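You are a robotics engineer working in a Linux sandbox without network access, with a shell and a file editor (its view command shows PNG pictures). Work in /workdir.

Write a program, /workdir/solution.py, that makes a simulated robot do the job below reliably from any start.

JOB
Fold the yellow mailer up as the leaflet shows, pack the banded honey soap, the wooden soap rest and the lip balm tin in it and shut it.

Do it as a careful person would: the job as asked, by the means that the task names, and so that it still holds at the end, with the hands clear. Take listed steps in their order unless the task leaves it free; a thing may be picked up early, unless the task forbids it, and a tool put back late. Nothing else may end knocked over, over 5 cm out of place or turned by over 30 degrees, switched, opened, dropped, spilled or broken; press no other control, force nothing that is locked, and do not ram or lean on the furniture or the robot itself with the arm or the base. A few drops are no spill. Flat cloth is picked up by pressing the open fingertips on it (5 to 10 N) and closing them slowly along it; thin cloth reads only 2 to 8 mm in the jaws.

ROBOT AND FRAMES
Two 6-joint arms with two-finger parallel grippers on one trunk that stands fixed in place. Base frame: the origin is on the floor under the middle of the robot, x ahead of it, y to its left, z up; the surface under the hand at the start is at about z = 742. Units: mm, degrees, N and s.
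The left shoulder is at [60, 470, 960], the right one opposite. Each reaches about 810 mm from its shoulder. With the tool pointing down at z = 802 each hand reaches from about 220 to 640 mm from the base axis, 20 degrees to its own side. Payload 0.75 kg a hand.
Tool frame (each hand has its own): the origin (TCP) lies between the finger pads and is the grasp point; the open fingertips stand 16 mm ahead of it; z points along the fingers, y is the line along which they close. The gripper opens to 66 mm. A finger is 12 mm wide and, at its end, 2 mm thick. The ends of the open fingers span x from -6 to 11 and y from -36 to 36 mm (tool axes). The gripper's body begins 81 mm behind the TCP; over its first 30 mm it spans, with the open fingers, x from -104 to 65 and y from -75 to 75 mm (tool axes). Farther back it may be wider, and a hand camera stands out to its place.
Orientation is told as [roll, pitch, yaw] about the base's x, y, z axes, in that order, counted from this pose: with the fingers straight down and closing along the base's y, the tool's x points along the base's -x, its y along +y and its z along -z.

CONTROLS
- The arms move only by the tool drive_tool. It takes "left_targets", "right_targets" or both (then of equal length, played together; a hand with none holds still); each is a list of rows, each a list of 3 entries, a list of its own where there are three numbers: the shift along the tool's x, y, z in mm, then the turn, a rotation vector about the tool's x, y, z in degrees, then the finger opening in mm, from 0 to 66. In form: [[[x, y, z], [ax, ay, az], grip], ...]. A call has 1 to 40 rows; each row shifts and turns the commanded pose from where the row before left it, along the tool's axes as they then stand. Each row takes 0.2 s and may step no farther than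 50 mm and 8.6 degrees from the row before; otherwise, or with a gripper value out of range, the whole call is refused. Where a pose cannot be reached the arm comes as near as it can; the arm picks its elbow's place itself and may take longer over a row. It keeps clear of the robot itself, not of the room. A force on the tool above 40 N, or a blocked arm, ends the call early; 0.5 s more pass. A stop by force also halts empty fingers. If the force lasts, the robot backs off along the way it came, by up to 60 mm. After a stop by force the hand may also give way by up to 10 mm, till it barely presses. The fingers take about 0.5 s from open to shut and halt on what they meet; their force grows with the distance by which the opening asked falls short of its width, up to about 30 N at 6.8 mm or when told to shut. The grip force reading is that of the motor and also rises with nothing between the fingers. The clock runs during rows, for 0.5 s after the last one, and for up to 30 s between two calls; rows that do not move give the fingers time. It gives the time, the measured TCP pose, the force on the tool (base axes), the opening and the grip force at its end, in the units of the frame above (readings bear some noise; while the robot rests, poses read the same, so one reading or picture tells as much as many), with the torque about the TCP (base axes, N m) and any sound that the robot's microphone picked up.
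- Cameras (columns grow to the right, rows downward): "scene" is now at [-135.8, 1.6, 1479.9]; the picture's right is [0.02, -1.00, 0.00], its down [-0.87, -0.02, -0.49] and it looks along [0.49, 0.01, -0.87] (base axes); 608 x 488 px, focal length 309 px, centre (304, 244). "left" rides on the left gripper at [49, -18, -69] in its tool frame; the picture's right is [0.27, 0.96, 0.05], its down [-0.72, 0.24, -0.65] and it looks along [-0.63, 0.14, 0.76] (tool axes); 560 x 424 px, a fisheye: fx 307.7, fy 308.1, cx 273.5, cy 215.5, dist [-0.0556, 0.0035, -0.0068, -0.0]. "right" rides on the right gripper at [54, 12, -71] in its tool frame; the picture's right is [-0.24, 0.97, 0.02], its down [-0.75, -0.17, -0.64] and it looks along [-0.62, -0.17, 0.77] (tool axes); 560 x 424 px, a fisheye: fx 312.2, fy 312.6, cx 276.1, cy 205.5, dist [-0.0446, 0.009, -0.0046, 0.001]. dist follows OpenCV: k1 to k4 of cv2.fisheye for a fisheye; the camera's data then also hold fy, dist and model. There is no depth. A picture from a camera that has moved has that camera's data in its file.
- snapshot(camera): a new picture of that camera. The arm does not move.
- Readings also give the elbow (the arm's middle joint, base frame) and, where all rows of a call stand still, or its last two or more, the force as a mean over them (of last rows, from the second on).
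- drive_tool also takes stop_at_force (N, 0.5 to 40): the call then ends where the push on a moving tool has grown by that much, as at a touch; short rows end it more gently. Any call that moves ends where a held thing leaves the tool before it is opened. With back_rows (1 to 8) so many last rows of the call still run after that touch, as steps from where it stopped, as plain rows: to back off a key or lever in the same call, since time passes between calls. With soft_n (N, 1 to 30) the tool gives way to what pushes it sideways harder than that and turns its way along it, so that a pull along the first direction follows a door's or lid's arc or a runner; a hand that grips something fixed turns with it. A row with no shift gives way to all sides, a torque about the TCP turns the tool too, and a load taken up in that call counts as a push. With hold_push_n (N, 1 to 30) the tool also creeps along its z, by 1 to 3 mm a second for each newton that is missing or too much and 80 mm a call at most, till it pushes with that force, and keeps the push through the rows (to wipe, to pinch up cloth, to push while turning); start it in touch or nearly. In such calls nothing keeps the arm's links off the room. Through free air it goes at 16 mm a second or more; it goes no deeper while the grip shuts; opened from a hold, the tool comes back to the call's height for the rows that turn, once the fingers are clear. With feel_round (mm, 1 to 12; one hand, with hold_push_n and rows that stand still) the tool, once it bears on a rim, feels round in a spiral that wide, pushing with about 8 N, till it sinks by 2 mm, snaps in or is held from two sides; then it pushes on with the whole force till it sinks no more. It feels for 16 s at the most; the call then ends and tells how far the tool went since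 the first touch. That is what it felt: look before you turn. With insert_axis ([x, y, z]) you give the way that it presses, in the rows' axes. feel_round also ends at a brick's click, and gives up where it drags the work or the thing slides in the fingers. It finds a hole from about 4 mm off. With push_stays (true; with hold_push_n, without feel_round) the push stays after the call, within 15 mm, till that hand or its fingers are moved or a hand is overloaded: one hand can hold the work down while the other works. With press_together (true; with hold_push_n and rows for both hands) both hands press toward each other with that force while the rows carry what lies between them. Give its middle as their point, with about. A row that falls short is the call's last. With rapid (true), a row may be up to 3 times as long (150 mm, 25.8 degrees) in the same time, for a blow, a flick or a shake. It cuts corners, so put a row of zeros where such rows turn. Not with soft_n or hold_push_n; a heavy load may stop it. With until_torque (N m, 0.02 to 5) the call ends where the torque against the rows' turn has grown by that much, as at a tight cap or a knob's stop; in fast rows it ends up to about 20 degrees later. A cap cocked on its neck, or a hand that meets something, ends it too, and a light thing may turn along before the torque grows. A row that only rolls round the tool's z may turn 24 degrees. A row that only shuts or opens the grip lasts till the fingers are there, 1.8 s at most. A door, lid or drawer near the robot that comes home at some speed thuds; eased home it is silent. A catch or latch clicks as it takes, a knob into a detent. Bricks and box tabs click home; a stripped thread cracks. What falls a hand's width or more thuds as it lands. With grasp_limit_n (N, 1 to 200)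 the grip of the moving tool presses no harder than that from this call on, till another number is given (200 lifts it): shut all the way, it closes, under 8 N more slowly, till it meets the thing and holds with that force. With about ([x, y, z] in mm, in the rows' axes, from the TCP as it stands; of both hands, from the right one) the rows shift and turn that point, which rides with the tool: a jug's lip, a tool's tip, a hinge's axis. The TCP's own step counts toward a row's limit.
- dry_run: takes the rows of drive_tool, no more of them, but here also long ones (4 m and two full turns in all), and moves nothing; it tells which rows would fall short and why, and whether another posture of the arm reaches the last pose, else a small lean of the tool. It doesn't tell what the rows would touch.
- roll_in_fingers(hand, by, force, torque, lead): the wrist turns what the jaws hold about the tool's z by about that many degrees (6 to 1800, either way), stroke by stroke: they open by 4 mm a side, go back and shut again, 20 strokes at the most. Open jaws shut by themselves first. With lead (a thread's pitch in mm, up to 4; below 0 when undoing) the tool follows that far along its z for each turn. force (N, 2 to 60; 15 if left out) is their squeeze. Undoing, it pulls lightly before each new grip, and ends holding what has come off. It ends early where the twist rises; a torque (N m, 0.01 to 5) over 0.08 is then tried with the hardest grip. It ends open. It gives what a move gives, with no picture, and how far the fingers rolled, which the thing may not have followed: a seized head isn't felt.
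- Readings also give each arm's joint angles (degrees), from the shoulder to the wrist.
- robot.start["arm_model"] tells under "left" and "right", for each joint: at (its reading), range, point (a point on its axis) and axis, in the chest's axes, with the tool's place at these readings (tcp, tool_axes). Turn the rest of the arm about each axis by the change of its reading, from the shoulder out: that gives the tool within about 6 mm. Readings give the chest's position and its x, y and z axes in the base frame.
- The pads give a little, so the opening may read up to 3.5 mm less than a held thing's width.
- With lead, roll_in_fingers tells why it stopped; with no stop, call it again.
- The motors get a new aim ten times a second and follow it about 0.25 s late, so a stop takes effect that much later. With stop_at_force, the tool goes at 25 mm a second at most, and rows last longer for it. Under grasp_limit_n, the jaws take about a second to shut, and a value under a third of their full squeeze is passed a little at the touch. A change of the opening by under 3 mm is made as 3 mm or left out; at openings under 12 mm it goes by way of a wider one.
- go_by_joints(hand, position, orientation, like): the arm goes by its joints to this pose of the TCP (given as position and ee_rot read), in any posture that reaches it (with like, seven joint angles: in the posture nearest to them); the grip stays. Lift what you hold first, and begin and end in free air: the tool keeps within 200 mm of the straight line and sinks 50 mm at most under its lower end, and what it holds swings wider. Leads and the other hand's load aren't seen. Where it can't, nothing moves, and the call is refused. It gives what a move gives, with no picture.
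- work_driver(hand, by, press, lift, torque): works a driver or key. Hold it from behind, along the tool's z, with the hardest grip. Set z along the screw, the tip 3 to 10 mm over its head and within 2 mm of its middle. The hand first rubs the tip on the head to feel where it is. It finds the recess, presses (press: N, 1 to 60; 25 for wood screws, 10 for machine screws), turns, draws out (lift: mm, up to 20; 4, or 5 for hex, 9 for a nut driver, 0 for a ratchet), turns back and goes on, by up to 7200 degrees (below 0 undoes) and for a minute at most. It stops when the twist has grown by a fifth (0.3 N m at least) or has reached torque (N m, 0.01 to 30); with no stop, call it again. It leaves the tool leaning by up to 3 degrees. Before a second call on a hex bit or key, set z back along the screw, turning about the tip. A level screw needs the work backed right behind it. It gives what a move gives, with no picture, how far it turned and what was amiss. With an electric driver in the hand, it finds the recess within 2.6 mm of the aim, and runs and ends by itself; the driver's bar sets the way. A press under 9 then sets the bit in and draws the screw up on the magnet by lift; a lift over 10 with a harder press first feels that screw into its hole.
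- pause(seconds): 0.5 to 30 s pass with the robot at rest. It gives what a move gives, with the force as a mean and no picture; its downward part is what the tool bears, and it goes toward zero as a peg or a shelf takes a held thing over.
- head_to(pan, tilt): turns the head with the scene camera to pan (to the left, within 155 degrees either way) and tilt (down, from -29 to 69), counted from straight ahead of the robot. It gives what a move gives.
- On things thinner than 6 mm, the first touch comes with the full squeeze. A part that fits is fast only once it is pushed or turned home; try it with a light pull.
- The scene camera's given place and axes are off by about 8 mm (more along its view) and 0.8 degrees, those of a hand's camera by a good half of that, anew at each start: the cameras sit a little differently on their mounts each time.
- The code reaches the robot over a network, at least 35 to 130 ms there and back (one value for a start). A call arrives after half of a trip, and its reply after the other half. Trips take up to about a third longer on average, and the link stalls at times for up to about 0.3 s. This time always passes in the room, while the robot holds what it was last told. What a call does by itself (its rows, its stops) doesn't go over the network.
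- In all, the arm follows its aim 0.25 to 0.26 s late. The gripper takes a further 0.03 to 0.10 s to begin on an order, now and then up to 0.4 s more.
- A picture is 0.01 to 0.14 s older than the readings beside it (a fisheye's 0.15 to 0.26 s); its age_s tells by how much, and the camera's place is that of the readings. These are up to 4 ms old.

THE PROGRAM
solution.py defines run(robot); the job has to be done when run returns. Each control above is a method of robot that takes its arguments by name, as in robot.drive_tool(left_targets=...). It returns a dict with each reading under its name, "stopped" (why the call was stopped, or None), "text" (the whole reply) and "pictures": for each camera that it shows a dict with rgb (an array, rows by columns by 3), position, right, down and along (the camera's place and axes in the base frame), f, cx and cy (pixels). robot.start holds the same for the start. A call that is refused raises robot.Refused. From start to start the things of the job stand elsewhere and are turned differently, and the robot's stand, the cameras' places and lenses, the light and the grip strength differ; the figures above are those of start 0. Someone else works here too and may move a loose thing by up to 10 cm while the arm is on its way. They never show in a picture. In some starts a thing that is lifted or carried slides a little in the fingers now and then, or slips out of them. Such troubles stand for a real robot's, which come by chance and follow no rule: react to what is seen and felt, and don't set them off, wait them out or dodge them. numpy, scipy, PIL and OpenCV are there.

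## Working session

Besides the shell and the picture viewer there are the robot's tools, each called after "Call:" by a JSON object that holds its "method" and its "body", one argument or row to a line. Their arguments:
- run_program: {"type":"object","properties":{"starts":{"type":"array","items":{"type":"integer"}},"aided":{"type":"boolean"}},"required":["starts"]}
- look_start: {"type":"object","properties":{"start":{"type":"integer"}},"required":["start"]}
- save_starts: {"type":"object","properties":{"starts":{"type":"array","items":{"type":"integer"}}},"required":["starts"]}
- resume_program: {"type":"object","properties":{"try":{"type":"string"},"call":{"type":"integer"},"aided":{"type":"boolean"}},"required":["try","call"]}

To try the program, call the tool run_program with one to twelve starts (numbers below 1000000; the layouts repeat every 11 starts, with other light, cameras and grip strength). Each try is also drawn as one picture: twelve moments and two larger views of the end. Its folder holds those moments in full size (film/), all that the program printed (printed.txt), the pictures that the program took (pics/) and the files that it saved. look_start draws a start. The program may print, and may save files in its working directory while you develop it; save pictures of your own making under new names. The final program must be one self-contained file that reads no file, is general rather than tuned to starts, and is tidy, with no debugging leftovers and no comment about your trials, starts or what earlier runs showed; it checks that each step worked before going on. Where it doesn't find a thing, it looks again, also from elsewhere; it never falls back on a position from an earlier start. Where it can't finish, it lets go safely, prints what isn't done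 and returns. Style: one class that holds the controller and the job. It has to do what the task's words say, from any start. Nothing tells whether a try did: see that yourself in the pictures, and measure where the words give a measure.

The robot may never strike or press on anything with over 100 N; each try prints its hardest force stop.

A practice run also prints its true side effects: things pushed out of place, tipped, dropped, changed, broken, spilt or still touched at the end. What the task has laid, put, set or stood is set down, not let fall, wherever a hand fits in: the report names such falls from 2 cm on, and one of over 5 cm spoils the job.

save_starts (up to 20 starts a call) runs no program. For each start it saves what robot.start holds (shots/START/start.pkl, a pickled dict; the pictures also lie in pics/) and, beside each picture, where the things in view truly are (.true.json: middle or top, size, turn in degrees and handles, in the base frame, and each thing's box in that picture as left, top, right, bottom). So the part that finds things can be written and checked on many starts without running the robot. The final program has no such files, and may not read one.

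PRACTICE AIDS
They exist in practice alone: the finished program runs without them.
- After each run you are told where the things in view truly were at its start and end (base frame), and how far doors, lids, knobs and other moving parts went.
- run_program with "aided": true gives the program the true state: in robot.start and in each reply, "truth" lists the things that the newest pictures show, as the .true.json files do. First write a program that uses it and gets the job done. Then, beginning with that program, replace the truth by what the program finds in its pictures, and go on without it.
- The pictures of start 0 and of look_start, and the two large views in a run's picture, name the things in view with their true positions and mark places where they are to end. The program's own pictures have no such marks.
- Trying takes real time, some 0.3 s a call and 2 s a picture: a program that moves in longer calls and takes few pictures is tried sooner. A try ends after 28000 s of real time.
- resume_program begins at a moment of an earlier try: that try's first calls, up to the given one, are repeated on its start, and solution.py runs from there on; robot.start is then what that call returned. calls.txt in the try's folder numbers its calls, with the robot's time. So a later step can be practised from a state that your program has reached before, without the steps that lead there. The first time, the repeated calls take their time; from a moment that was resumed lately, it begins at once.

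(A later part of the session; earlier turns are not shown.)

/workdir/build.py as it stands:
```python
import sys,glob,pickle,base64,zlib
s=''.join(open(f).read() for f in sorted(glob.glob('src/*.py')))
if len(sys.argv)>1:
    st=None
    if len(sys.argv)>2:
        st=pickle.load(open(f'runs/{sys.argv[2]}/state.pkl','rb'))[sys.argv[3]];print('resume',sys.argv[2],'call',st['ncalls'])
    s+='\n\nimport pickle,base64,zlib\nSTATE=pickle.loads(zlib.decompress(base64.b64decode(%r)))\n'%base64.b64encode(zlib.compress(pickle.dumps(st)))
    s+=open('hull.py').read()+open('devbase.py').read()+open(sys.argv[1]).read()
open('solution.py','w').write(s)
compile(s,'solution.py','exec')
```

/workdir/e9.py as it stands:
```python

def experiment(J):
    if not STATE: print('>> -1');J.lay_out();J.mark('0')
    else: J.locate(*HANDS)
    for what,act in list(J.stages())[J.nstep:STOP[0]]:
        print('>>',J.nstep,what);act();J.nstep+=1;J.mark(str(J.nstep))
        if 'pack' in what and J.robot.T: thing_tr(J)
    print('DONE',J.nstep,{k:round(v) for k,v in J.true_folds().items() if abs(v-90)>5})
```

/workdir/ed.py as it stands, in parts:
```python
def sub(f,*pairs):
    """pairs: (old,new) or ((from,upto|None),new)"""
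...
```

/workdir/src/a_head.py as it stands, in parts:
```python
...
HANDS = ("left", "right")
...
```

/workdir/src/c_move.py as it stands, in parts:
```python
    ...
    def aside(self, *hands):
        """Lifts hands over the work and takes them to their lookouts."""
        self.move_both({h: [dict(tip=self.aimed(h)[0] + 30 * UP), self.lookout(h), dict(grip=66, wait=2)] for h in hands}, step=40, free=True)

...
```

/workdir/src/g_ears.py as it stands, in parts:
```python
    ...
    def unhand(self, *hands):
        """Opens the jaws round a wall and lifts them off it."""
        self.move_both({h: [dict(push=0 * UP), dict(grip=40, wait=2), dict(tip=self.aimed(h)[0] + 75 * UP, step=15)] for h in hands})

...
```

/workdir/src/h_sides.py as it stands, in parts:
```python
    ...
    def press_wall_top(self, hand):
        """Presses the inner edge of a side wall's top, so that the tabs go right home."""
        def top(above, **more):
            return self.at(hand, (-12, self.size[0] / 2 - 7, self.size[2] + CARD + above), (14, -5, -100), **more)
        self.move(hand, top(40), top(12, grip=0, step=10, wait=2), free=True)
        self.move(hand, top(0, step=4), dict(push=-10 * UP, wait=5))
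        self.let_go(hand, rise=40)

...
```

```bash
cd /workdir && cat src/i_pack.py src/j_lid.py; cat t.py off.py; cat q s ed.py
```

```text
    # ------------------------------------------------------------------ packing

    def holding(self, hand):
        return self.grip[hand] == 0 and self.reading[hand + "_grip_width"] > 30

    def grasp_axes(self, hand, thing):
        """Tool axes with the jaws across the thing's width and the gripper's body clear of the mailer."""
        spin = (thing["yaw"] * SIDE[hand] + 195) % 180 - 195
        card = self.outline(self.frames(self.state()))[0]
        point = np.r_[thing["place"], self.origin[2]]
        body = np.array([(-110, 0, -130), (-70, 0, -130), (0, 65, -105), (0, -65, -105), (50, 0, -100), (0, 45, -50), (0, -45, -50)])

        def room(axes):
            if abs(self.joints_for(hand, point, axes)[5]) > 168:
                return -1
            return min(np.linalg.norm(card[:, None] - (point + body @ axes.T), axis=2).min(), 50)
        spins = (-150, -180, -110, -30, 20) if thing["name"] == TIN else (spin, spin + 180)
        return max((self.attitude(hand, 0, 0, spin) @ turn(1, 10) for spin in spins), key=room)

    def pick(self, hand, thing):
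        """Takes a thing from the table and lifts it a little. Gives the thing as it was last seen."""
        for _ in range(5):
            point = np.r_[thing["place"], self.origin[2] + 5]
            above = dict(tip=point + 95 * UP, axes=self.grasp_axes(hand, thing), grip=66, step=20, wait=2)
            if np.linalg.norm(to_rotvec(self.aimed(hand)[1].T @ above["axes"])) > 20:
                self.move(hand, dict(tip=np.r_[self.aimed(hand)[0][:2], point[2] + 240]), dict(above, tip=point + 240 * UP, wait=0), free=True)
            self.move(hand, above, free=True)
            before, thing = thing, self.pinpoint(hand, thing)
            if thing["score"] < 0.4:
                raise Hindered(f"the {thing['name']} is no longer where it was seen")
            if np.linalg.norm(thing["place"] - before["place"]) < 6 and abs(sin(thing["yaw"] - before["yaw"])) < 0.1:
                break
        point = np.r_[thing["place"], self.origin[2] + 5]
        axes = turn(2, (thing["yaw"] - before["yaw"] + 90) % 180 - 90) @ above["axes"]
        self.move(hand, dict(tip=point + 28 * UP, axes=axes), step=12, free=True)
        self.settle(hand, 1.2)
        self.move(hand, dict(tip=point), step=5)
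        if self.miss(hand)[2] < 7:
            self.move(hand, dict(grip=0, wait=4))
            if abs(self.reading[hand + "_grip_width"] + 1 - thing["size"][1]) < 7:
                self.move(hand, dict(tip=point + 10 * UP), step=5)
                return thing
        self.move(hand, dict(grip=66, wait=3), above)
        raise Hindered(f"the fingers missed the {thing['name']}")

    def carry(self, hand, *stations, step=15.0):
        for station in stations:
            self.move(hand, station, step=step)
            if not self.holding(hand):
                raise Hindered("a thing slipped out of the fingers")

    def set_down(self, hand, level=0.0):
        """Lowers what the hand holds till it rests at this level over the table, and opens the jaws a little."""
        self.move(hand, dict(tip=np.r_[self.aimed(hand)[0][:2], self.origin[2] + level + 5], push=-3 * UP, wait=2), step=3)
        self.move(hand, dict(push=0 * UP), dict(grip=min(self.reading[hand + "_grip_width"] + 7, 66), wait=3))

    def elbow_room(self, x, y):
        """How far these places on the table are from where the blank and the fingers will go."""
        c = self.cut(self.size)
        span = c["b"] + 2 * c["h"]
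        u, v = x - self.home[0], np.abs(y - self.home[1])
        room = [np.hypot(np.maximum(np.maximum(front - u, u - back), 0), np.maximum(v - side, 0))
                for front, back, side in ((-60, 25, span + 50), (-130, 105, span + 12), (105, 290, c["b"] + c["h"]))]
        state = self.state()
        way = np.r_[self.home - state[:2], -state[2], np.zeros(len(CREASES))]
        swept = np.vstack([self.outline(self.frames(state + share * way))[0][:, :2] for share in np.linspace(0.2, 1, 9)])
        return np.min(room + [cKDTree(swept).query(np.stack([x, y], -1))[0]], 0)

    def make_room(self):
        """Sets the things to be packed aside where they lie in the way of the folding."""
        for name in (TIN, REST, SOAP):
            self.step(f"setting the {name} aside", partial(self.set_aside, name), partial(self.out_of_way, name), check_first=True)

    def out_of_way(self, name):
        thing = self.find(name)
        return bool(thing) and self.elbow_room(*thing["place"]) > 0.55 * thing["size"][0]

    def set_aside(self, name):
        """Moves a thing to the nearest free place that is out of the way, its length pointing ahead."""
        thing = self.find(name)
        if not thing:
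            raise Unfinished(f"the {name} was not found")
        view, radius = self.look("scene"), 0.55 * thing["size"][0]
        x, y = np.mgrid[180:720:4.0, -640:680:4.0]
        far = np.hypot(x - thing["place"][0], y - thing["place"][1])
        pixels = self.project(view, np.stack([x, y, np.full_like(x, self.origin[2])], -1))
        bare = (self.sample(view["mat"] | view["card"], pixels) > 0.5) | (far < radius + 25)
        free = 4 * cv2.distanceTransform(cv2.medianBlur(bare.astype(np.uint8), 5), cv2.DIST_L2, 3)
        cost = (far + 30 * np.maximum(radius + 14 - self.elbow_room(x, y), 0) + 4 * np.maximum(radius + 45 - free, 0)
                + 30 * np.maximum(np.abs(x - 425) - 125, 0))
        best = np.unravel_index(cost.argmin(), cost.shape)
        hand = HANDS[int(thing["place"][1] < self.origin[1])]
        self.pick(hand, thing)
        axes = self.grasp_axes(hand, dict(thing, place=(x[best], y[best]), yaw=0))
        self.carry(hand, dict(tip=np.array([x[best], y[best], self.origin[2] + 15]), axes=axes), step=8)
        self.set_down(hand)
        self.move(hand, dict(tip=self.aimed(hand)[0] + 60 * UP, grip=66), step=8)

    def put_in(self, hand, thing):
        """Lets a thing down along the back wall: soap and rest each in its half of the mailer, the tin on the rest."""
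        c, name = self.cut(self.size), thing["name"]
        u, v, level = min(c["a"] - thing["size"][0] / 2 - 1, 3), min(c["b"] - thing["size"][1] / 2 - 32, 40), CARD
        if name == TIN:
            u, v, level = np.array([1, SIDE[hand], 0]) * self.packed[REST] + (CARD + THINGS[REST][2]) * UP

        def over(u, v, z, **more):
            return self.at(hand, (u, v, z), (14, 0, -180), **more)
        tip, axes = self.aimed(hand)
        self.carry(hand, dict(tip=tip + 25 * UP), step=8)
        if axes[0, 0] < 0.85 and abs(tip[1]) < 325:
            self.carry(hand, dict(tip=np.array([min(tip[0], 510), 325 * SIDE[hand], tip[2] + 25])))
        self.carry(hand, over(-55, 270, 40), over(-30, c["b"] + 75, 40), over(-25, c["b"] + 50, c["h"] + 30), over(u - 14, v, c["h"] + 30), step=20)
        for shift in (0, 6, -6, 12):
            self.carry(hand, over(u + shift, v, c["h"] + 22), over(u + shift, v, c["h"] - 8), step=6)
            if self.miss(hand)[2] < 6:
                break
        self.carry(hand, over(u + shift, v, level + 22), step=6)
        self.set_down(hand, level)
        self.packed[name] = self.in_mailer(self.tip(hand)[0])
        self.move(hand, over(u - 8, v, level + 40, step=5), over(-25, v, c["h"] + 25, step=12), over(-50, v + 90, c["h"] + 45))

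    def pack(self, name):
        thing = self.find(name)
        if not thing:
            raise Unfinished(f"the {name} was not found")
        hand = HANDS[int(thing["place"][1] < self.origin[1])]
        self.put_in(hand, self.pick(hand, thing))

    def lies_inside(self, name):
        """Whether something other than card shows where the thing was put."""
        if name not in self.packed:
            return False
        view = self.look("scene")
        spots = self.packed[name] + np.stack(np.meshgrid(range(0, 15, 2), range(-14, 15, 2), THINGS[name][2] - 5), -1)
        return self.sample(view["yellow"] < 45, self.project(view, self.in_room(spots))).mean() > 0.4

    # ------------------------------------------------------------------ lid

    def hold_lid(self, hand):
        """Takes the upright lid from above, over the tuck flap, and presses the mailer on the table with it."""
        c = self.cut(self.size)

        def above(height, v=5, u=0, **more):
            return self.at(hand, (c["a"] + u, v, c["h"] + c["lid"] + height), (0, 16, 90), **more)
        self.move(hand, above(c["tuck"] + 25, 190, -60, grip=66), above(c["tuck"] + 22, 20), free=True)
        self.move(hand, above(-8, step=12), free=True)
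        self.move(hand, dict(grip=0, wait=3), dict(push=-7 * UP))

    def fold_wing(self, hand):
        """One finger walks a wing round to the inside of the upright lid, then the jaws pinch it flat."""
        c = self.cut(self.size)

        def round_wing(radius, t, off=(0, 0, 0), **more):
            point = (c["a"] - radius * sin(t), c["lid_b"] + radius * cos(t), c["h"] + 0.56 * c["lid"])
            return self.at(hand, np.add(point, off), (0, 62, -90), **more)

        def finger(t, off=(0, 0, 0), force=0.0):
            radius = c["wing"] - np.interp(t, (90, 140), (15, 20))
            grip = np.clip(radius * sin(t) + 26, 15, 66)
            return round_wing(radius, t, off, jaw=-grip / 2, grip=grip, push=(-force * cos(t), -force * sin(t), 0))
        self.move(hand, finger(0, (0, 30, 85)), finger(0, (25, 35, 30)), dict(finger(0, (25, 0, 0)), step=15), free=True)
        self.move(hand, *[finger(t, force=np.interp(t, (-10, 30), (0, 2.5))) for t in range(-10, 151, 20)], step=4)
        self.move(hand, round_wing(28, 175, grip=20), dict(grip=0, wait=3), step=5)
        self.dwell(6)
        self.move(hand, *[finger(t) for t in (160, 130, 100, 70)], finger(70, (0, 60, 25)), step=10)

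    def hold_side(self, hand, force=13):
        """Presses the mailer on the table with both fingertips on the top of a side wall."""
        def top(above, out=0.0, **more):
            return self.at(hand, (32 - self.size[1] / 2, self.size[0] / 2 - 6 + out, self.size[2] + 5 + above), (0, 24, 90), **more)
        self.move(hand, top(60, 70, grip=46), top(12, step=12), top(10), free=True)
        self.settle(hand)
        self.move(hand, top(0, step=3), dict(push=-force * UP, wait=1))

    def on_tuck(self, lid, tuck, radius, v, off=0.0):
        """A point this far along the tuck flap and off its outer face, with the lid and the flap at these angles."""
        c = self.cut(self.size)
        return np.array([c["a"] - c["lid"] * sin(lid) - radius * sin(lid + tuck) + off * cos(lid + tuck), v,
                         c["h"] + CARD / 2 + c["lid"] * cos(lid) + radius * cos(lid + tuck) + off * sin(lid + tuck)])

    def bend_tuck(self, hand):
        """Takes the tuck flap and bends it square, and no farther, as its spring is to hold the lid shut."""
        def pinched(t, radius=18, **more):
            lid = -t / 9
            return self.at(hand, self.on_tuck(lid, t, radius, 10 + radius / 2), (0, 22, -90, -lid - t), **more)
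        above = pinched(0, 80, grip=60)
        self.move(hand, dict(above, tip=above["tip"] + (-50, 150 * SIDE[hand], 0)), above, free=True)
        self.move(hand, pinched(0, step=12), free=True)
        self.move(hand, dict(grip=0, wait=3), *[pinched(t, push=-3 * UP) for t in range(0, 97, 12)])
        self.dwell(5)
        self.move(hand, pinched(75), pinched(58), dict(grip=40, wait=2), pinched(58, 80, step=12))

    def shut_lid(self, hand):
        """Brings the lid down with its front edge in the open jaws, so that the tuck flap goes in behind the front wall."""
        c = self.cut(self.size)

        def near_finger(lid, tuck, force=0.0, off=1.5):
            way = lid + tuck
            ahead, grip, down = np.interp(lid, (30, 70), (0, 15)), np.interp(lid, (10, 45), (66, 40)), np.interp(lid, (25, 58), (0, 4))
            return self.at(hand, self.on_tuck(lid, tuck, c["tuck"] - 26, -20, off), (ahead, 16, 90), grip / 2, grip=grip,
                           push=(-force * cos(way), 0, -force * sin(way) - down))

        def far_finger(lid, force, ahead=-5, grip=66, **more):
            radius = c["lid"] - 38
            point = (c["a"] - radius * sin(lid), -20, c["h"] + CARD + radius * cos(lid))
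            return self.at(hand, point, (ahead, 16, 90), -grip / 2, grip=grip, push=-force * UP, **more)
        lid, tuck = self.folds["lid"], self.folds["tuck flap"]
        above = near_finger(lid, tuck, off=45)
        self.move(hand, dict(above, tip=above["tip"] + (-20, 220 * SIDE[hand], 15)), above, dict(near_finger(lid, tuck, off=10), step=10), free=True)
        self.settle(hand)
        self.move(hand, *[near_finger(max(down, lid + 3), max(bent, tuck + 8), force)
                          for down, bent, force in ((0, 0, 1), (10, 78, 2.5), (25, 92, 3.5), (40, 104, 4), (52, 112, 4.5))], step=4)
        for lid in (58, 64, 71):
            self.move(hand, near_finger(lid, 112, 4.5), step=3)
        self.move(hand, far_finger(72, 3, 5, 44), step=3)
        self.let_go(OTHER[hand], rise=30, out=50)
        self.move(hand, far_finger(76, 3), step=3)
        self.move(hand, far_finger(90, 5), step=3)
        self.move(hand, far_finger(90, 11), step=3)
        self.dwell(8)
        self.let_go(hand, rise=50)
from off import *
import off
for c in [(380,12,(214,114,62)),(388,-12,(186,99,54)),(372,-12,(186,113,54))]:
    D=Dry(*c,folds={'front wall':85,'back wall':58});D.expect_card=lambda*a:0;D.step=lambda w,a,d:(a(),D.aside(*HANDS));D.lock_side=lambda h:0;D.home=D.origin[:2].copy()
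    for k,(w,a) in enumerate(D.stages()):
        if 'pack' in w: continue
        if 'shut' in w: D.folds['tuck flap']=52
        a()
"""offline helpers: J = job object with a saved state"""
import pickle,glob,numpy as np,cv2
np.set_printoptions(precision=1,suppress=True,linewidth=200)
exec(''.join(open(f).read() for f in sorted(glob.glob('/workdir/src/*.py'))))
exec(open('/workdir/hull.py').read())
def load(run,mark):
    J=MailerJob.__new__(MailerJob);J.folds=dict.fromkeys(CREASES,0.);J.__dict__.update(pickle.load(open(f'/workdir/runs/{run}/state.pkl','rb'))[mark]);return J
def save(im,n='m'): cv2.imwrite(f'/workdir/view/{n}.png',np.ascontiguousarray(im[...,::-1]))
def chk(J,h,st,grip=0,folds=None,tag='',lim=8):
    q=J.joints_for(h,st['tip'],st['axes']);w=st['tip']-st['axes'][:,2]*216
    print(tag,h[0],'str %.0f'%J.stretch(h,st['tip'],st['axes']),'wx %.0f'%w[0],'q',q[3:].round().astype(int),near(J,h,st['tip'],st['axes'],st.get('grip',grip),folds,lim))
import sys
class Dry(MailerJob):
    """plays steps with perfect tracking and reports environment / joint / hand-hand trouble"""
    def __init__(s,X=380,Y=0,size=(212,114,61),z=735,yaw=0,folds={},show=False):
        st=pickle.load(open('/workdir/shots/0/start.pkl','rb'));MailerJob.__init__(s,type('R',(),dict(start=st)))
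        s.origin=np.array([X,Y,z],float);s.size=np.array(size,float);s.yaw=yaw;s.touches=[0];s.folds.update(folds);s.show=show
        for h in HANDS: s.aim[h]=s.command[h]=s.joints_for(h,np.array([320,300*SIDE[h]+.8*Y,z+150.]),s.attitude(h,0,0,-60))
        s.aims={h:[] for h in HANDS};print('##',X,Y,size)
    def read_joints(s,h): return s.aim[h] if hasattr(s,'aims') else MailerJob.read_joints(s,h)
    def motor_aim(s,h): s.aims[h].append(s.aim[h]);return MailerJob.motor_aim(s,h)
    def locate(s,*a,**k): pass
    def settle(s,*a,**k): pass
    def dwell(s,*a,**k): pass
    def move_both(s,st,step=30.,free=False,**o):
        f=sys._getframe(1)
        while f.f_code.co_name=='move': f=f.f_back
        s.aims={h:[s.aim[h]] for h in HANDS};P={h:s.plan(h,p,step) for h,p in st.items()};w={}
        def low(k,v,lim):
            if v<lim: w[k]=min(w.get(k,1e9),round(v))
        n=max(map(len,P.values()))
        for k in range(n):
            S={}
            for h in HANDS:
                A=s.aims[h];q=A[min(k+1,len(A)-1)];g=P[h][min(k,len(P[h])-1)][1] if h in P else s.grip[h]
                p,R=s.forward(h,q);S[h]=(p+R@TIP,R,g)
                if h not in P: continue
                m=np.minimum(q-JOINT_LOW,JOINT_HIGH-q);low(f'{h[0]} q{m.argmin()+1}lim',m.min(),3);low(h[0]+' q5',q[4],14);low(h[0]+' jump',-np.abs(q-A[min(k,len(A)-1)]).max(),-22)
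                b=S[h][0]-110*R[:,2]
                if b[2]<900: low(h[0]+' keepout',b[0],245)
                for nm,C in cloud(s,h,*S[h]).items():
                    if nm[0]!='f': low(f'{h[0]} {nm}/table',C[:,2].min()-s.origin[2],24)
                    low(f'{h[0]} {nm}/plat',np.hypot(np.maximum(C[:,0]-170,0),np.maximum(np.abs(C[:,2]-815)-20,0)).min(),12)
            if k%2==0 or k==n-1: d=apart(s,S['left'],S['right']);low(f'hands {d[1]}/{d[2]}',d[0],14)
        for h in P: s.grip[h]=P[h][-1][1]
        if w or s.show: print(f.f_code.co_name,f.f_lineno-f.f_code.co_firstlineno,n,w,*[(s.in_mailer(s.aimed(h)[0]).round(),s.aim[h].round(),near(s,h,*s.aimed(h),s.grip[h])) for h in P if s.show])
CASES=[(380,0,(212,114,61)),(380,100,(186,113,54)),(390,100,(210,99,58))]
class Rec(Dry):
    """records the stations' end poses of a step"""
    def __init__(s,*a,**k):
        import io,contextlib
        with contextlib.redirect_stdout(io.StringIO()): Dry.__init__(s,*a,**k)
        s.rec={h:[] for h in HANDS}
    def move_both(s,st,step=30.,free=False,**o):
        for h,P in st.items():
            for p in P:
                s.grip[h]=s.plan(h,[p],step)[-1][1];s.rec[h].append((*s.aimed(h),s.grip[h],s.aim[h]))
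def card_gap(J,h,tip,axes,grip,folds=None,skip=('base',)):
    best=(99,'','');PP=J.panels(folds)
    for k,P in cloud(J,h,tip,axes,grip).items():
        Q=J.in_mailer(P)
        if k[0]!='f': best=min(best,(Q[:,2].min()-5,k,'table'))
        for n,(C,nn) in PP.items():
            if n in skip: continue
            m=(np.abs((Q-C[0])@nn)<best[0]+2)&(Q>C.min(0)-best[0]-2).all(1)&(Q<C.max(0)+best[0]+2).all(1)
            if m.any(): best=min(best,(poly_dist(Q[m],C,nn).min(),k,n))
    return (round(best[0]),)+best[1:]
def best_hold(step,cands,folds,hfolds=None,top=6):
    """step(J,hand); candidates (u,v,att); worst clearance over CASES and both hands"""
    S=[]
    for c in CASES:
        for h in HANDS:
            R=Rec(*c,folds=folds);step(R,h)
            S.append((R,OTHER[h],cKDTree(np.vstack([np.vstack(list(cloud(R,h,*r[:3]).values()))[::2] for r in R.rec[h]]))))
    out=[]
    for u,v,att in cands:
        w=(99,)
        for R,h,T in S:
            st=R.at(h,(u,v,4),att);q=R.joints_for(h,st['tip'],st['axes'])
            d=T.query(np.vstack(list(cloud(R,h,st['tip'],st['axes'],0).values()))[::2],distance_upper_bound=60)[0].min()
            w=min(w,(round(min(d,60)*.7),'hands'),card_gap(R,h,st['tip'],st['axes'],0,hfolds),(round(abs(q[4])),'q5'),(round(175-abs(q[5])),'q6'))
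            if len(out)>=top and w[0]<sorted(out)[-top][0][0]: break
        out.append((w,u,v,att))
    for o in sorted(out)[::-1][:top]: print(o)
#!/bin/bash
for d in $(ls -d /workdir/runs/* | tail -${1:-1}); do echo "## ${d##*/}"; awk '/^>> /{k=$2} /EXC|HINDERED|WRIST|RETRY|VERR|DONE|SURVEY/ || (/!!/ && !/held thing|click/){print k": "$0}' $d/printed.txt | sed 's/  */ /g; s/\[ /[/g; s/-0\b/0/g' | cut -c1-${2:-170} | head -${3:-14}; done
#!/bin/bash
# ./s run fromstep tostep [width]
awk -v a=$2 -v b=${3:-$2} '/^>> /{k=$2} k!="" && k>=a && k<=b && !/== mark/' /workdir/runs/$1/printed.txt | sed 's/  */ /g; s/\[ /[/g; s/ y0 t0//; s/ t0//; s/ <>//g; s/-0\b/0/g' | cut -c1-${4:-170}
def sub(f,*pairs):
    """pairs: (old,new) or ((from,upto|None),new)"""
    f=f if '.' in f else __import__('glob').glob(f'/workdir/src/{f}_*')[0];s=open(f).read()
    for a,b in pairs:
        if isinstance(a,tuple):
            i=s.index(a[0]);j=s.index(a[1],i) if a[1] else len(s);s=s[:i]+b+s[j:]
        else:
            assert a in s,(f,a);s=s.replace(a,b)
    open(f,'w').write(s)
```

```bash
cd /workdir && python3 - <<'E'
from ed import sub
sub('k',("""            self.unhand(hand)
            self.press_wall_top(hand)
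            self.unhand(holder)
""","""            self.unhand(*HANDS)
            self.aside(holder)
            self.press_wall_top(hand)
"""))
E
OMP_NUM_THREADS=1 timeout 500 python3 t.py 2>&1 | cut -c1-150 | head -50; python3 build.py e9.py
```

```text
## 380 12 (214, 114, 62)
fold_back_ear 7 23 {'r cam/table': 19}
fold_back_ear 8 12 {'hands cam/rail': 3}
fold_back_ear 9 23 {'hands cam/rail': 6}
fold_back_ear 7 23 {'l cam/table': 19}
fold_back_ear 8 12 {'hands rail/cam': 3}
fold_back_ear 9 23 {'hands rail/cam': 6}
## 388 -12 (186, 99, 54)
fold_back_ear 7 23 {'r cam/table': 19}
fold_back_ear 8 12 {'hands cam/rail': 1}
fold_back_ear 9 23 {'hands cam/rail': 1}
fold_front_ear 9 17 {'hands cam/cam': 12}
fold_front_ear 10 7 {'hands cam/cam': 12}
fold_front_ear 11 12 {'hands cam/cam': 12}
fold_back_ear 7 23 {'l cam/table': 19}
fold_back_ear 8 12 {'hands rail/cam': 1}
fold_back_ear 9 23 {'hands rail/cam': 1}
fold_front_ear 9 17 {'hands cam/cam': 12}
fold_front_ear 10 7 {'hands cam/cam': 12}
fold_front_ear 11 12 {'hands cam/cam': 12}
shut_lid 21 4 {'hands cam/cam': 12}
shut_lid 22 3 {'hands cam/cam': 12}
let_go 2 7 {'hands cam/cam': 10}
## 372 -12 (186, 113, 54)
fold_back_ear 7 23 {'r cam/table': 19}
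fold_back_ear 8 12 {'hands cam/rail': 1}
fold_back_ear 9 23 {'hands cam/rail': 1}
fold_front_ear 9 17 {'hands cam/cam': 12}
fold_front_ear 10 7 {'hands cam/cam': 12}
fold_front_ear 11 12 {'hands cam/cam': 12}
fold_back_ear 7 23 {'l cam/table': 19}
fold_back_ear 8 12 {'hands rail/cam': 1}
fold_back_ear 9 23 {'hands rail/cam': 1}
fold_front_ear 9 17 {'hands cam/cam': 12}
fold_front_ear 10 7 {'hands cam/cam': 12}
fold_front_ear 11 12 {'hands cam/cam': 12}
let_go 2 7 {'hands cam/cam': 11}
```

Call:
{"method": "run_program", "body": {
  "starts": [0,1,2,4],
  "aided": true
}}

```text
start 0: the program ran to its end; ended at 781 s after 332 calls; force stops 0; side effects: none; picture: runs/061_start0/film.png
truly, at the start (base frame, mm): yellow mailer middle [333.0, -40.0, 744.0], turned -99.0 degrees; banded honey soap middle [450.0, 317.0, 753.0], turned 56.0 degrees; yellow mailer inside top [337.0, -41.0, 745.0], turned -99.0 degrees; wooden soap rest middle [491.0, -316.0, 751.0], turned 89.0 degrees; lip balm tin middle [370.0, -297.0, 752.0], turned -73.0 degrees; yellow mailer left outer wall middle [355.0, 95.0, 744.0], turned to -0.0 degrees (shut 90.0, open 0.0); yellow mailer left wall top middle [360.0, 128.0, 744.0], turned to 0.0 degrees (shut 90.0, open 0.0); yellow mailer left front ear middle [268.0, 99.0, 744.0], turned to -0.0 degrees (shut 90.0, open 0.0); yellow mailer left inner wall middle [365.0, 161.0, 744.0], turned to 0.0 degrees (shut 90.0, open 0.0); yellow mailer left back ear middle [438.0, 72.0, 744.0], turned to 0.0 degrees (shut 90.0, open 0.0); yellow mailer front wall middle [246.0, -26.0, 744.0], turned to 0.0 degrees (shut 90.0, open 0.0); yellow mailer back wall middle [419.0, -55.0, 744.0], turned to -0.0 degrees (shut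 90.0, open 0.0); yellow mailer right inner wall middle [300.0, -242.0, 744.0], turned to 0.0 degrees (shut 90.0, open 0.0); yellow mailer right wall top middle [305.0, -209.0, 744.0], turned to 0.0 degrees (shut 90.0, open 0.0); yellow mailer right outer wall middle [311.0, -175.0, 744.0], turned to 0.0 degrees (shut 90.0, open 0.0); yellow mailer left lid wing middle [523.0, 47.0, 744.0], turned to 0.0 degrees (shut 90.0, open 0.0)
truly, at the end (base frame, mm): yellow mailer middle [562.0, -169.0, 804.0], turned -164.0 degrees; banded honey soap middle [450.0, 317.0, 753.0], turned 56.0 degrees; yellow mailer inside top [562.0, -171.0, 800.0], turned -164.0 degrees; wooden soap rest middle [491.0, -316.0, 751.0], turned 89.0 degrees; lip balm tin middle [367.0, -322.0, 752.0], turned -73.0 degrees; yellow mailer right inner wall middle [374.0, -237.0, 813.0], turned to -53.2 degrees (shut 90.0, open 0.0); yellow mailer right wall top middle [406.0, -231.0, 812.0], turned to 28.4 degrees (shut 90.0, open 0.0); yellow mailer right lid wing middle [481.0, -319.0, 767.0], turned to 1.1 degrees (shut 90.0, open 0.0); yellow mailer right outer wall middle [434.0, -213.0, 810.0], turned to 15.1 degrees (shut 90.0, open 0.0); yellow mailer right front ear middle [473.0, -220.0, 843.0], turned to 92.9 degrees (shut 90.0, open 0.0); yellow mailer right back ear middle [471.0, -228.0, 780.0], turned to 90.7 degrees (shut 90.0, open 0.0); yellow mailer tuck flap middle [616.0, -366.0, 772.0], turned to -0.0 degrees (shut 90.0, open 0.0); yellow mailer lid middle [593.0, -287.0, 762.0], turned to -0.2 degrees (shut 90.0, open 0.0); yellow mailer front wall middle [570.0, -191.0, 864.0], turned to 89.7 degrees (shut 90.0, open 0.0); yellow mailer back wall middle [570.0, -205.0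, 751.0], turned to 90.4 degrees (shut 90.0, open 0.0); soda crystals tub middle [711.0, -449.0, 798.0], turned -81.0 degrees
truly, parts that move: yellow mailer left outer wall turns from 90 (shut) to 0 (open) degrees: -0 at the start, -2.7 to 90.5 on the way, 89.5 at the end; yellow mailer left wall top turns from 90 (shut) to 0 (open) degrees: 0 at the start, 0 to 99.1 on the way, 91.4 at the end; yellow mailer left front ear turns from 90 (shut) to 0 (open) degrees: -0 at the start, -77.2 to 172 on the way, 89.5 at the end; yellow mailer left inner wall turns from 90 (shut) to 0 (open) degrees: 0 at the start, 0 to 107.8 on the way, 88 at the end; yellow mailer left back ear turns from 90 (shut) to 0 (open) degrees: 0 at the start, -0.2 to 172 on the way, 89.5 at the end; yellow mailer front wall turns from 90 (shut) to 0 (open) degrees: 0 at the start, -23 to 160.7 on the way, 89.7 at the end; yellow mailer back wall turns from 90 (shut) to 0 (open) degrees: -0 at the start, -0 to 137.6 on the way, 90.4 at the end; yellow mailer right inner wall turns from 90 (shut) to 0 (open) degrees: 0 at the start, -107.2 to 6.2 on the way, -53.2 at the end

start 1: the program ran to its end; ended at 967 s after 401 calls; force stops 0; side effects: none; picture: runs/061_start1/film.png
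truly, at the start (base frame, mm): yellow mailer middle [423.0, 119.0, 744.0], turned -65.0 degrees; banded honey soap middle [352.0, 433.0, 753.0], turned 85.0 degrees; yellow mailer inside top [426.0, 121.0, 745.0], turned -65.0 degrees; wooden soap rest middle [537.0, -208.0, 751.0], turned -123.0 degrees; lip balm tin middle [364.0, -221.0, 751.0], turned -66.0 degrees; yellow mailer left outer wall middle [366.0, 241.0, 744.0], turned to -0.0 degrees (shut 90.0, open 0.0); yellow mailer right front ear middle [405.0, -26.0, 744.0], turned to -0.0 degrees (shut 90.0, open 0.0); yellow mailer left front ear middle [301.0, 199.0, 744.0], turned to -0.0 degrees (shut 90.0, open 0.0); yellow mailer left wall top middle [353.0, 270.0, 744.0], turned to 0.0 degrees (shut 90.0, open 0.0); yellow mailer left back ear middle [441.0, 264.0, 744.0], turned to 0.0 degrees (shut 90.0, open 0.0); yellow mailer front wall middle [352.0, 86.0, 744.0], turned to -0.0 degrees (shut 90.0, open 0.0); yellow mailer left inner wall middle [339.0, 299.0, 744.0], turned to 0.0 degrees (shut 90.0, open 0.0); yellow mailer back wall middle [495.0, 153.0, 744.0], turned to -0.0 degrees (shut 90.0, open 0.0); yellow mailer right outer wall middle [480.0, -3.0, 744.0], turned to -0.0 degrees (shut 90.0, open 0.0); yellow mailer right wall top middle [494.0, -32.0, 744.0], turned to 0.0 degrees (shut 90.0, open 0.0); yellow mailer right inner wall middle [507.0, -61.0, 744.0], turned to 0.0 degrees (shut 90.0, open 0.0)
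truly, at the end (base frame, mm): yellow mailer middle [378.0, -4.0, 744.0], turned -90.0 degrees; banded honey soap middle [352.0, 433.0, 753.0], turned 85.0 degrees; yellow mailer inside top [382.0, -4.0, 745.0], turned -90.0 degrees; wooden soap rest middle [544.0, -231.0, 751.0], turned 0.0 degrees; lip balm tin middle [359.0, -318.0, 751.0], turned -66.0 degrees; yellow mailer right inner wall middle [378.0, -186.0, 795.0], turned to 0.8 degrees (shut 90.0, open 0.0); yellow mailer right wall top middle [378.0, -160.0, 777.0], turned to 0.7 degrees (shut 90.0, open 0.0); yellow mailer right lid wing middle [428.0, -119.0, 850.0], turned to 0.1 degrees (shut 90.0, open 0.0); yellow mailer left lid wing middle [428.0, 111.0, 850.0], turned to 0.0 degrees (shut 90.0, open 0.0); yellow mailer left wall top middle [378.0, 99.0, 801.0], turned to 92.4 degrees (shut 90.0, open 0.0); yellow mailer right outer wall middle [378.0, -133.0, 760.0], turned to 33.1 degrees (shut 90.0, open 0.0); yellow mailer right front ear middle [350.0, -108.0, 772.0], turned to 84.2 degrees (shut 90.0, open 0.0); yellow mailer left outer wall middle [378.0, 102.0, 773.0], turned to 89.5 degrees (shut 90.0, open 0.0); yellow mailer right back ear middle [406.0, -106.0, 771.0], turned to 89.2 degrees (shut 90.0, open 0.0); yellow mailer left inner wall middle [378.0, 95.0, 773.0], turned to 86.9 degrees (shut 90.0, open 0.0); yellow mailer tuck flap middle [428.0, -4.0, 923.0], turned to -0.0 degrees (shut 90.0, open 0.0)
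truly, parts that move: yellow mailer left outer wall turns from 90 (shut) to 0 (open) degrees: -0 at the start, -1.1 to 90.5 on the way, 89.5 at the end; yellow mailer right front ear turns from 90 (shut) to 0 (open) degrees: -0 at the start, -62.3 to 172 on the way, 84.2 at the end; yellow mailer left front ear turns from 90 (shut) to 0 (open) degrees: -0 at the start, -62.3 to 172 on the way, 89.5 at the end; yellow mailer left wall top turns from 90 (shut) to 0 (open) degrees: 0 at the start, 0 to 99 on the way, 92.4 at the end; yellow mailer left back ear turns from 90 (shut) to 0 (open) degrees: 0 at the start, -0.1 to 172 on the way, 89.4 at the end; yellow mailer front wall turns from 90 (shut) to 0 (open) degrees: -0 at the start, -14.7 to 155.9 on the way, 88.7 at the end; yellow mailer left inner wall turns from 90 (shut) to 0 (open) degrees: 0 at the start, 0 to 103.5 on the way, 86.9 at the end; yellow mailer back wall turns from 90 (shut) to 0 (open) degrees: -0 at the start, -0 to 135.5 on the way, 90.2 at the end

start 2: the program ran to its end; ended at 819 s after 335 calls; force stops 0; side effects: none; picture: runs/061_start2/film.png
truly, at the start (base frame, mm): yellow mailer middle [325.0, -35.0, 741.0], turned -122.0 degrees; banded honey soap middle [470.0, 340.0, 750.0], turned -89.0 degrees; yellow mailer inside top [328.0, -37.0, 742.0], turned -122.0 degrees; wooden soap rest middle [403.0, -341.0, 748.0], turned -111.0 degrees; lip balm tin middle [329.0, -299.0, 748.0], turned -118.0 degrees; yellow mailer front wall middle [252.0, 11.0, 741.0], turned to 0.0 degrees (shut 90.0, open 0.0); yellow mailer left front ear middle [314.0, 109.0, 741.0], turned to -0.0 degrees (shut 90.0, open 0.0); yellow mailer right lid wing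 middle [414.0, -216.0, 741.0], turned to 0.0 degrees (shut 90.0, open 0.0); yellow mailer right back ear middle [335.0, -178.0, 741.0], turned to 0.0 degrees (shut 90.0, open 0.0); yellow mailer left outer wall middle [392.0, 73.0, 741.0], turned to -0.0 degrees (shut 90.0, open 0.0); yellow mailer left wall top middle [410.0, 103.0, 741.0], turned to 0.0 degrees (shut 90.0, open 0.0); yellow mailer left inner wall middle [428.0, 131.0, 741.0], turned to 0.0 degrees (shut 90.0, open 0.0); yellow mailer right inner wall middle [222.0, -200.0, 741.0], turned to 0.0 degrees (shut 90.0, open 0.0); yellow mailer right front ear middle [191.0, -89.0, 741.0], turned to -0.0 degrees (shut 90.0, open 0.0); yellow mailer right wall top middle [240.0, -172.0, 741.0], turned to 0.0 degrees (shut 90.0, open 0.0); yellow mailer back wall middle [398.0, -80.0, 741.0], turned to -0.0 degrees (shut 90.0, open 0.0)
truly, at the end (base frame, mm): yellow mailer middle [379.0, -6.0, 741.0], turned -91.0 degrees; banded honey soap middle [470.0, 340.0, 750.0], turned -89.0 degrees; yellow mailer inside top [383.0, -6.0, 742.0], turned -91.0 degrees; wooden soap rest middle [403.0, -341.0, 748.0], turned -111.0 degrees; lip balm tin middle [329.0, -299.0, 748.0], turned -118.0 degrees; yellow mailer right inner wall middle [376.0, -181.0, 799.0], turned to 5.9 degrees (shut 90.0, open 0.0); yellow mailer right wall top middle [377.0, -156.0, 777.0], turned to 4.5 degrees (shut 90.0, open 0.0); yellow mailer right lid wing middle [432.0, -114.0, 857.0], turned to 0.1 degrees (shut 90.0, open 0.0); yellow mailer left lid wing middle [435.0, 101.0, 857.0], turned to 0.0 degrees (shut 90.0, open 0.0); yellow mailer left wall top middle [380.0, 87.0, 803.0], turned to 93.8 degrees (shut 90.0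, open 0.0); yellow mailer right outer wall middle [377.0, -128.0, 758.0], turned to 32.8 degrees (shut 90.0, open 0.0); yellow mailer right front ear middle [346.0, -101.0, 771.0], turned to 82.8 degrees (shut 90.0, open 0.0); yellow mailer left outer wall middle [380.0, 90.0, 772.0], turned to 89.6 degrees (shut 90.0, open 0.0); yellow mailer left inner wall middle [380.0, 83.0, 772.0], turned to 85.6 degrees (shut 90.0, open 0.0); yellow mailer right back ear middle [408.0, -99.0, 770.0], turned to 88.1 degrees (shut 90.0, open 0.0); yellow mailer tuck flap middle [433.0, -7.0, 938.0], turned to -0.0 degrees (shut 90.0, open 0.0)
truly, parts that move: yellow mailer front wall turns from 90 (shut) to 0 (open) degrees: 0 at the start, -21.2 to 160.1 on the way, 89 at the end; yellow mailer left front ear turns from 90 (shut) to 0 (open) degrees: -0 at the start, -75 to 172 on the way, 89.5 at the end; yellow mailer right lid wing turns from 90 (shut) to 0 (open) degrees: 0 at the start, 0 to 0.1 on the way, 0.1 at the end; yellow mailer right back ear turns from 90 (shut) to 0 (open) degrees: 0 at the start, 0 to 172 on the way, 88.1 at the end; yellow mailer left outer wall turns from 90 (shut) to 0 (open) degrees: -0 at the start, -3 to 90.5 on the way, 89.6 at the end; yellow mailer left wall top turns from 90 (shut) to 0 (open) degrees: 0 at the start, 0 to 98.8 on the way, 93.8 at the end; yellow mailer left inner wall turns from 90 (shut) to 0 (open) degrees: 0 at the start, 0 to 100.7 on the way, 85.6 at the end; yellow mailer right inner wall turns from 90 (shut) to 0 (open) degrees: 0 at the start, 0 to 5.9 on the way, 5.9 at the end

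start 4: the program ran to its end; ended at 905 s after 375 calls; force stops 0; side effects: none; picture: runs/061_start4/film.png
truly, at the start (base frame, mm): yellow mailer middle [389.0, -14.0, 750.0], turned -120.0 degrees; banded honey soap middle [460.0, 401.0, 759.0], turned 129.0 degrees; yellow mailer inside top [393.0, -16.0, 751.0], turned -120.0 degrees; wooden soap rest middle [558.0, -280.0, 757.0], turned 13.0 degrees; lip balm tin middle [410.0, -237.0, 758.0], turned -116.0 degrees; yellow mailer right back ear middle [400.0, -159.0, 750.0], turned to 0.0 degrees (shut 90.0, open 0.0); yellow mailer right wall top middle [307.0, -156.0, 750.0], turned to 0.0 degrees (shut 90.0, open 0.0); yellow mailer left front ear middle [378.0, 131.0, 750.0], turned to -0.0 degrees (shut 90.0, open 0.0); yellow mailer right inner wall middle [290.0, -185.0, 750.0], turned to 0.0 degrees (shut 90.0, open 0.0); yellow mailer right outer wall middle [324.0, -127.0, 750.0], turned to -0.0 degrees (shut 90.0, open 0.0); yellow mailer right lid wing middle [478.0, -194.0, 750.0], turned to 0.0 degrees (shut 90.0, open 0.0); yellow mailer front wall middle [317.0, 28.0, 750.0], turned to 0.0 degrees (shut 90.0, open 0.0); yellow mailer left outer wall middle [455.0, 98.0, 750.0], turned to -0.0 degrees (shut 90.0, open 0.0); yellow mailer left wall top middle [472.0, 128.0, 750.0], turned to 0.0 degrees (shut 90.0, open 0.0); yellow mailer right front ear middle [258.0, -77.0, 750.0], turned to -0.0 degrees (shut 90.0, open 0.0); yellow mailer left inner wall middle [489.0, 156.0, 750.0], turned to 0.0 degrees (shut 90.0, open 0.0)
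truly, at the end (base frame, mm): yellow mailer middle [389.0, -5.0, 750.0], turned -93.0 degrees; banded honey soap middle [460.0, 401.0, 759.0], turned 129.0 degrees; yellow mailer inside top [393.0, -5.0, 751.0], turned -93.0 degrees; wooden soap rest middle [558.0, -280.0, 757.0], turned 13.0 degrees; lip balm tin middle [442.0, -298.0, 758.0], turned -116.0 degrees; yellow mailer right inner wall middle [381.0, -174.0, 818.0], turned to 1.2 degrees (shut 90.0, open 0.0); yellow mailer left inner wall middle [399.0, 182.0, 793.0], turned to 0.7 degrees (shut 90.0, open 0.0); yellow mailer right wall top middle [382.0, -151.0, 794.0], turned to 1.2 degrees (shut 90.0, open 0.0); yellow mailer left wall top middle [397.0, 153.0, 778.0], turned to 0.6 degrees (shut 90.0, open 0.0); yellow mailer right lid wing middle [460.0, -119.0, 861.0], turned to 0.1 degrees (shut 90.0, open 0.0); yellow mailer left lid wing middle [471.0, 102.0, 861.0], turned to 0.1 degrees (shut 90.0, open 0.0); yellow mailer right outer wall middle [383.0, -127.0, 771.0], turned to 43.2 degrees (shut 90.0, open 0.0); yellow mailer left outer wall middle [396.0, 122.0, 763.0], turned to 25.8 degrees (shut 90.0, open 0.0); yellow mailer left front ear middle [364.0, 96.0, 779.0], turned to 82.7 degrees (shut 90.0, open 0.0); yellow mailer right front ear middle [355.0, -98.0, 779.0], turned to 92.1 degrees (shut 90.0, open 0.0); yellow mailer right back ear middle [420.0, -103.0, 783.0], turned to 88.1 degrees (shut 90.0, open 0.0)
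truly, parts that move: yellow mailer right back ear turns from 90 (shut) to 0 (open) degrees: 0 at the start, 0 to 172 on the way, 88.1 at the end; yellow mailer right wall top turns from 90 (shut) to 0 (open) degrees: 0 at the start, 0 to 6.1 on the way, 1.2 at the end; yellow mailer left front ear turns from 90 (shut) to 0 (open) degrees: -0 at the start, -75 to 172 on the way, 82.7 at the end; yellow mailer right inner wall turns from 90 (shut) to 0 (open) degrees: 0 at the start, 0 to 5.6 on the way, 1.2 at the end; yellow mailer right outer wall turns from 90 (shut) to 0 (open) degrees: -0 at the start, -1.1 to 90.5 on the way, 43.2 at the end; yellow mailer right lid wing turns from 90 (shut) to 0 (open) degrees: 0 at the start, 0 to 0.1 on the way, 0.1 at the end; yellow mailer front wall turns from 90 (shut) to 0 (open) degrees: 0 at the start, -20.4 to 160 on the way, 89.9 at the end; yellow mailer left outer wall turns from 90 (shut) to 0 (open) degrees: -0 at the start, -1.9 to 89.3 on the way, 25.8 at the end
```

```bash
cd /workdir; ./q 4 170 22
```

```text
## 061_start0
-1: SURVEY [334.8 -41.2 742.8] -9 [211.2 113.7 61.3] [2.8 -1.2 -1.2]
-1: SURVEY [390.4 0.2 743.5] -1 [211.1 113.7 61.3] [3.4 0.2 0.5]
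4: 199 loc a0.74 379,4,1 fw89 bw59 VERR fw89/82
5: 213 loc a0.79 378,4,1 fw79 bw59 VERR fw79/75
8: 260 loc a0.60 378,-5,-2 fw80 bw90 low45 lwt-7 row45 rwt2 VERR fw80/89
9: !! 284 drive_tool ['stopped in row 17 (right hand): the arm was blocked']
9: 284 HINDERED roll_side: L[-43 77 32] m[14 22 -4] F[1 3 0] g3:29 <fp0/fw 1,fm0/fw -1> R[44 -158 77] m[0 0 0] F[1 -1 2] g66:0 <fm3/riw 0> box[23 36 0] y10 t0 rbe=104 rfe
9: 284 HINDERED: a hand was stopped on its way
9: 296 loc a0.00 86,-142,-12 fw87 bw103 VERR [-481.1 128.7 -554.3] bw103/90 riw90/-49 rwt90/30 row90/28
9: 299 loc a0.00 86,-142,-12 fw87 bw103 row0 rwt0 riw0 VERR [-481.1 128.7 -554.3] bw103/90 riw0/-49 rwt0/30 row0/28
9: RETRY locking the right side wall
9: !! 301 drive_tool ["left hand out of reach, approached as far as the arm can: row 1 (row 1: the arm would meet the robot's body; short by 13.0 mm and 0.0 degrees)"]
9: 301 HINDERED hold_front_wall: L[-59 59 97] m[0 0 0] F[0 0 1] g44:0 <fp/PLAT 3,fm/PLAT 6> R[266 -71 166] m[-3 2 1] F[0 1 1] g66:0 <> box[497 -30 59] y278 t34 lid=3 riw=
9: 301 HINDERED: a hand was stopped on its way
9: !! 302 drive_tool ["left hand out of reach, approached as far as the arm can: row 1 (row 1: the arm would meet the robot's body; short by 9.0 mm and 1.0 degrees)"]
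9: 302 HINDERED back_off: L[-59 59 97] m[0 0 0] F[-1 0 2] g44:0 <fp/PLAT 3,fm/PLAT 6> R[266 -71 166] m[-3 2 1] F[0 1 2] g66:0 <> box[497 -30 59] y278 t34 
9: 313 loc a0.00 86,-166,-12 fw87 bw103 VERR [-479.1 2.7 125.7] bw103/90 riw90/-53 rwt90/28 row90/15
9: 316 loc a0.00 86,-190,-12 fw87 bw103 row0 rwt0 riw0 VERR [-479.1 -21.3 125.7] bw103/90 riw0/-53 rwt0/28
9: RETRY locking the right side wall
9: !! 317 drive_tool ["left hand out of reach, approached as far as the arm can: row 38 (row 38: the arm would meet the robot's body; short by 14.0 mm and 0.0 degrees)"]
9: 317 HINDERED hold_front_wall: L[-60 56 97] m[0 0 0] F[1 -1 1] g44:0 <fp/PLAT 3,fm/PLAT 7> R[282 -134 161] m[0 1 -4] F[0 0 1] g66:0 <> box[465 117 60] y-63 t83 
9: 317 HINDERED: a hand was stopped on its way
## 061_start1
-1: SURVEY [424.3 124.3 741.1] 26 [212.5 100.2 58.5] [-1.7 3.3 -2.9]
-1: RETRY drawing the blank into place
-1: SURVEY [382.8 0.7 741.2] 0 [212.6 100.2 58.5] [0.8 1.7 -2.8]
8: 291 loc a0.75 390,-1,2 fw85 bw90 low44 lwt0 row46 rwt0 VERR fw85/89
9: 313 loc a0.63 386,2,2 fw93 bw91 row44 rwt-9 VERR fw93/89
9: 324 HINDERED: the right side wall's tabs did not click home
9: 336 loc a0.78 385,-8,3 fw89 bw91 VERR row90/33 rwt90/1 riw90/1
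9: 339 loc a0.84 385,-8,3 fw89 bw91 row15 rwt21 riw20 VERR row15/33 rwt21/1 riw20/1
9: RETRY locking the right side wall
9: 355 HINDERED: the right side wall's tabs did not click home
9: 367 loc a0.77 387,-13,4 fw89 bw91 VERR row90/33 rwt90/1 riw90/1
9: 370 loc a0.85 387,-13,4 fw88 bw91 row14 rwt21 riw28 VERR row14/33 rwt21/1 riw28/1
9: RETRY locking the right side wall
9: 375 loc a0.73 381,3,0 fw81 bw91 row35 rwt-9 VERR [0.7 3.3 -1. ] fw81/89
9: 386 HINDERED: the right side wall's tabs did not click home
9: 398 loc a0.76 379,-2,0 fw86 bw90 VERR row90/33 rwt90/1 riw90/1
9: 401 loc a0.83 379,-2,0 fw85 bw91 row16 rwt36 riw2 VERR rwt36/1
9: RETRY locking the right side wall
9: EXC Unfinished('dev stop') [('inner_wall', 'self.step(f"locking the {hand} side wall", act, do'), ('step', 'MailerJob.step(s,what,a,done,**k)'), ('step', 'act()'), ('a
## 061_start2
-1: SURVEY [326.5 -33.7 737.2] -32 [191.8 110.9 62.4] [1.5 0.3 -3.8]
-1: RETRY drawing the blank into place
-1: SURVEY [387.6 2.6 738.9] -1 [191.5 110.6 62.3] [1.6 1.6 -2.1]
8: 255 loc a0.71 383,-3,-1 fw83 bw90 low46 lwt-9 row45 rwt3 VERR fw83/89
9: 277 loc a0.50 379,-1,-2 fw340 bw91 row43 rwt-8 VERR fw340/89
9: 288 HINDERED: the right side wall's tabs did not click home
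9: 300 loc a0.56 379,-4,-1 fw338 bw90 VERR fw338/89 riw90/6 rwt90/4 row90/33
9: 303 loc a0.70 380,-4,0 fw337 bw91 row34 rwt16 riw-8 VERR fw337/89
9: RETRY locking the right side wall
9: !! 304 drive_tool ["left hand out of reach, approached as far as the arm can: row 30 (row 30: the arm would meet the robot's body; short by 3.0 mm and 2.0 degrees)"]
9: 304 HINDERED hold_front_wall: L[-97 163 67] m[0 0 0] F[-1 2 1] g44:0 <d405/PLAT 0> R[-47 -261 167] m[-4 1 2] F[1 -1 1] g66:0 <> 
9: 304 HINDERED: a hand was stopped on its way
9: !! 305 drive_tool ["left hand out of reach, approached as far as the arm can: row 1 (row 1: the arm would meet the robot's body; short by 3.0 mm and 1.0 degrees)"]
9: 305 HINDERED back_off: L[-97 163 68] m[0 0 0] F[-1 2 1] g44:0 <d405/PLAT 0> R[-47 -261 167] m[-4 1 2] F[0 0 1] g66:0 <> 
9: 316 loc a0.57 379,-4,-1 fw337 bw90 VERR fw337/89 riw90/6 rwt90/4 row90/33
9: 319 loc a0.68 380,-4,0 fw336 bw91 row34 rwt3 riw7 VERR fw336/89
9: RETRY locking the right side wall
9: !! 320 drive_tool ["left hand out of reach, approached as far as the arm can: row 30 (row 30: the arm would meet the robot's body; short by 4.0 mm and 2.0 degrees)"]
9: 320 HINDERED hold_front_wall: L[-96 161 68] m[0 0 0] F[-1 2 1] g44:0 <d405/PLAT 0> R[-44 -264 160] m[-1 0 -5] F[-1 0 2] g66:0 <> 
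9: 320 HINDERED: a hand was stopped on its way
9: 332 loc a0.56 379,-4,-1 fw336 bw90 VERR fw336/89 riw90/6 rwt90/4 row90/33
9: 335 loc a0.67 380,-4,0 fw336 bw91 row35 rwt3 riw6 VERR fw336/89
## 061_start4
-1: SURVEY [388.4 -14.1 747.6] -30 [200.1 106.5 61.2] [-1.6 0.9 -2.4]
-1: RETRY drawing the blank into place
-1: SURVEY [387.2 0.6 748. ] -2 [200.2 106.6 61.2] [0.8 0.6 -2. ]
8: 273 loc a0.72 389,-6,1 fw84 bw90 low44 lwt-7 row45 rwt3 VERR fw84/88
8: 284 HINDERED: the left side wall's tabs did not click home
8: 296 loc a0.75 389,-4,0 fw83 bw79 row45 rwt1 VERR fw83/88 low90/33 lwt90/1 liw90/1
8: 299 loc a0.87 389,-4,0 fw83 bw79 low35 lwt12 liw-14 row45 rwt1 VERR fw83/88
8: RETRY locking the left side wall
8: 311 loc a0.80 391,-7,0 fw83 bw89 low35 lwt-10 row44 rwt3 VERR fw83/90
8: 322 HINDERED: the left side wall's tabs did not click home
8: 334 loc a0.75 390,-3,-1 fw84 bw79 row45 rwt1 VERR fw84/90 low90/31 lwt90/1 liw90/1
8: 337 loc a0.88 390,-3,-1 fw84 bw79 low32 lwt-16 liw18 row45 rwt2 VERR fw84/90
8: RETRY locking the left side wall
8: 349 loc a0.80 389,-7,-2 fw83 bw89 low33 lwt-9 row44 rwt3 VERR fw83/90
8: 360 HINDERED: the left side wall's tabs did not click home
8: 372 loc a0.74 388,-5,-3 fw85 bw78 row43 rwt3 VERR fw85/90 low90/26 lwt90/1 liw90/1
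8: 375 loc a0.87 388,-4,-3 fw85 bw79 low26 lwt-8 liw11 row44 rwt1 VERR fw85/90
8: RETRY locking the left side wall
8: EXC Unfinished('dev stop') [('inner_wall', 'self.step(f"locking the {hand} side wall", act, do'), ('step', 'MailerJob.step(s,what,a,done,**k)'), ('step', 'act()'), ('a
```

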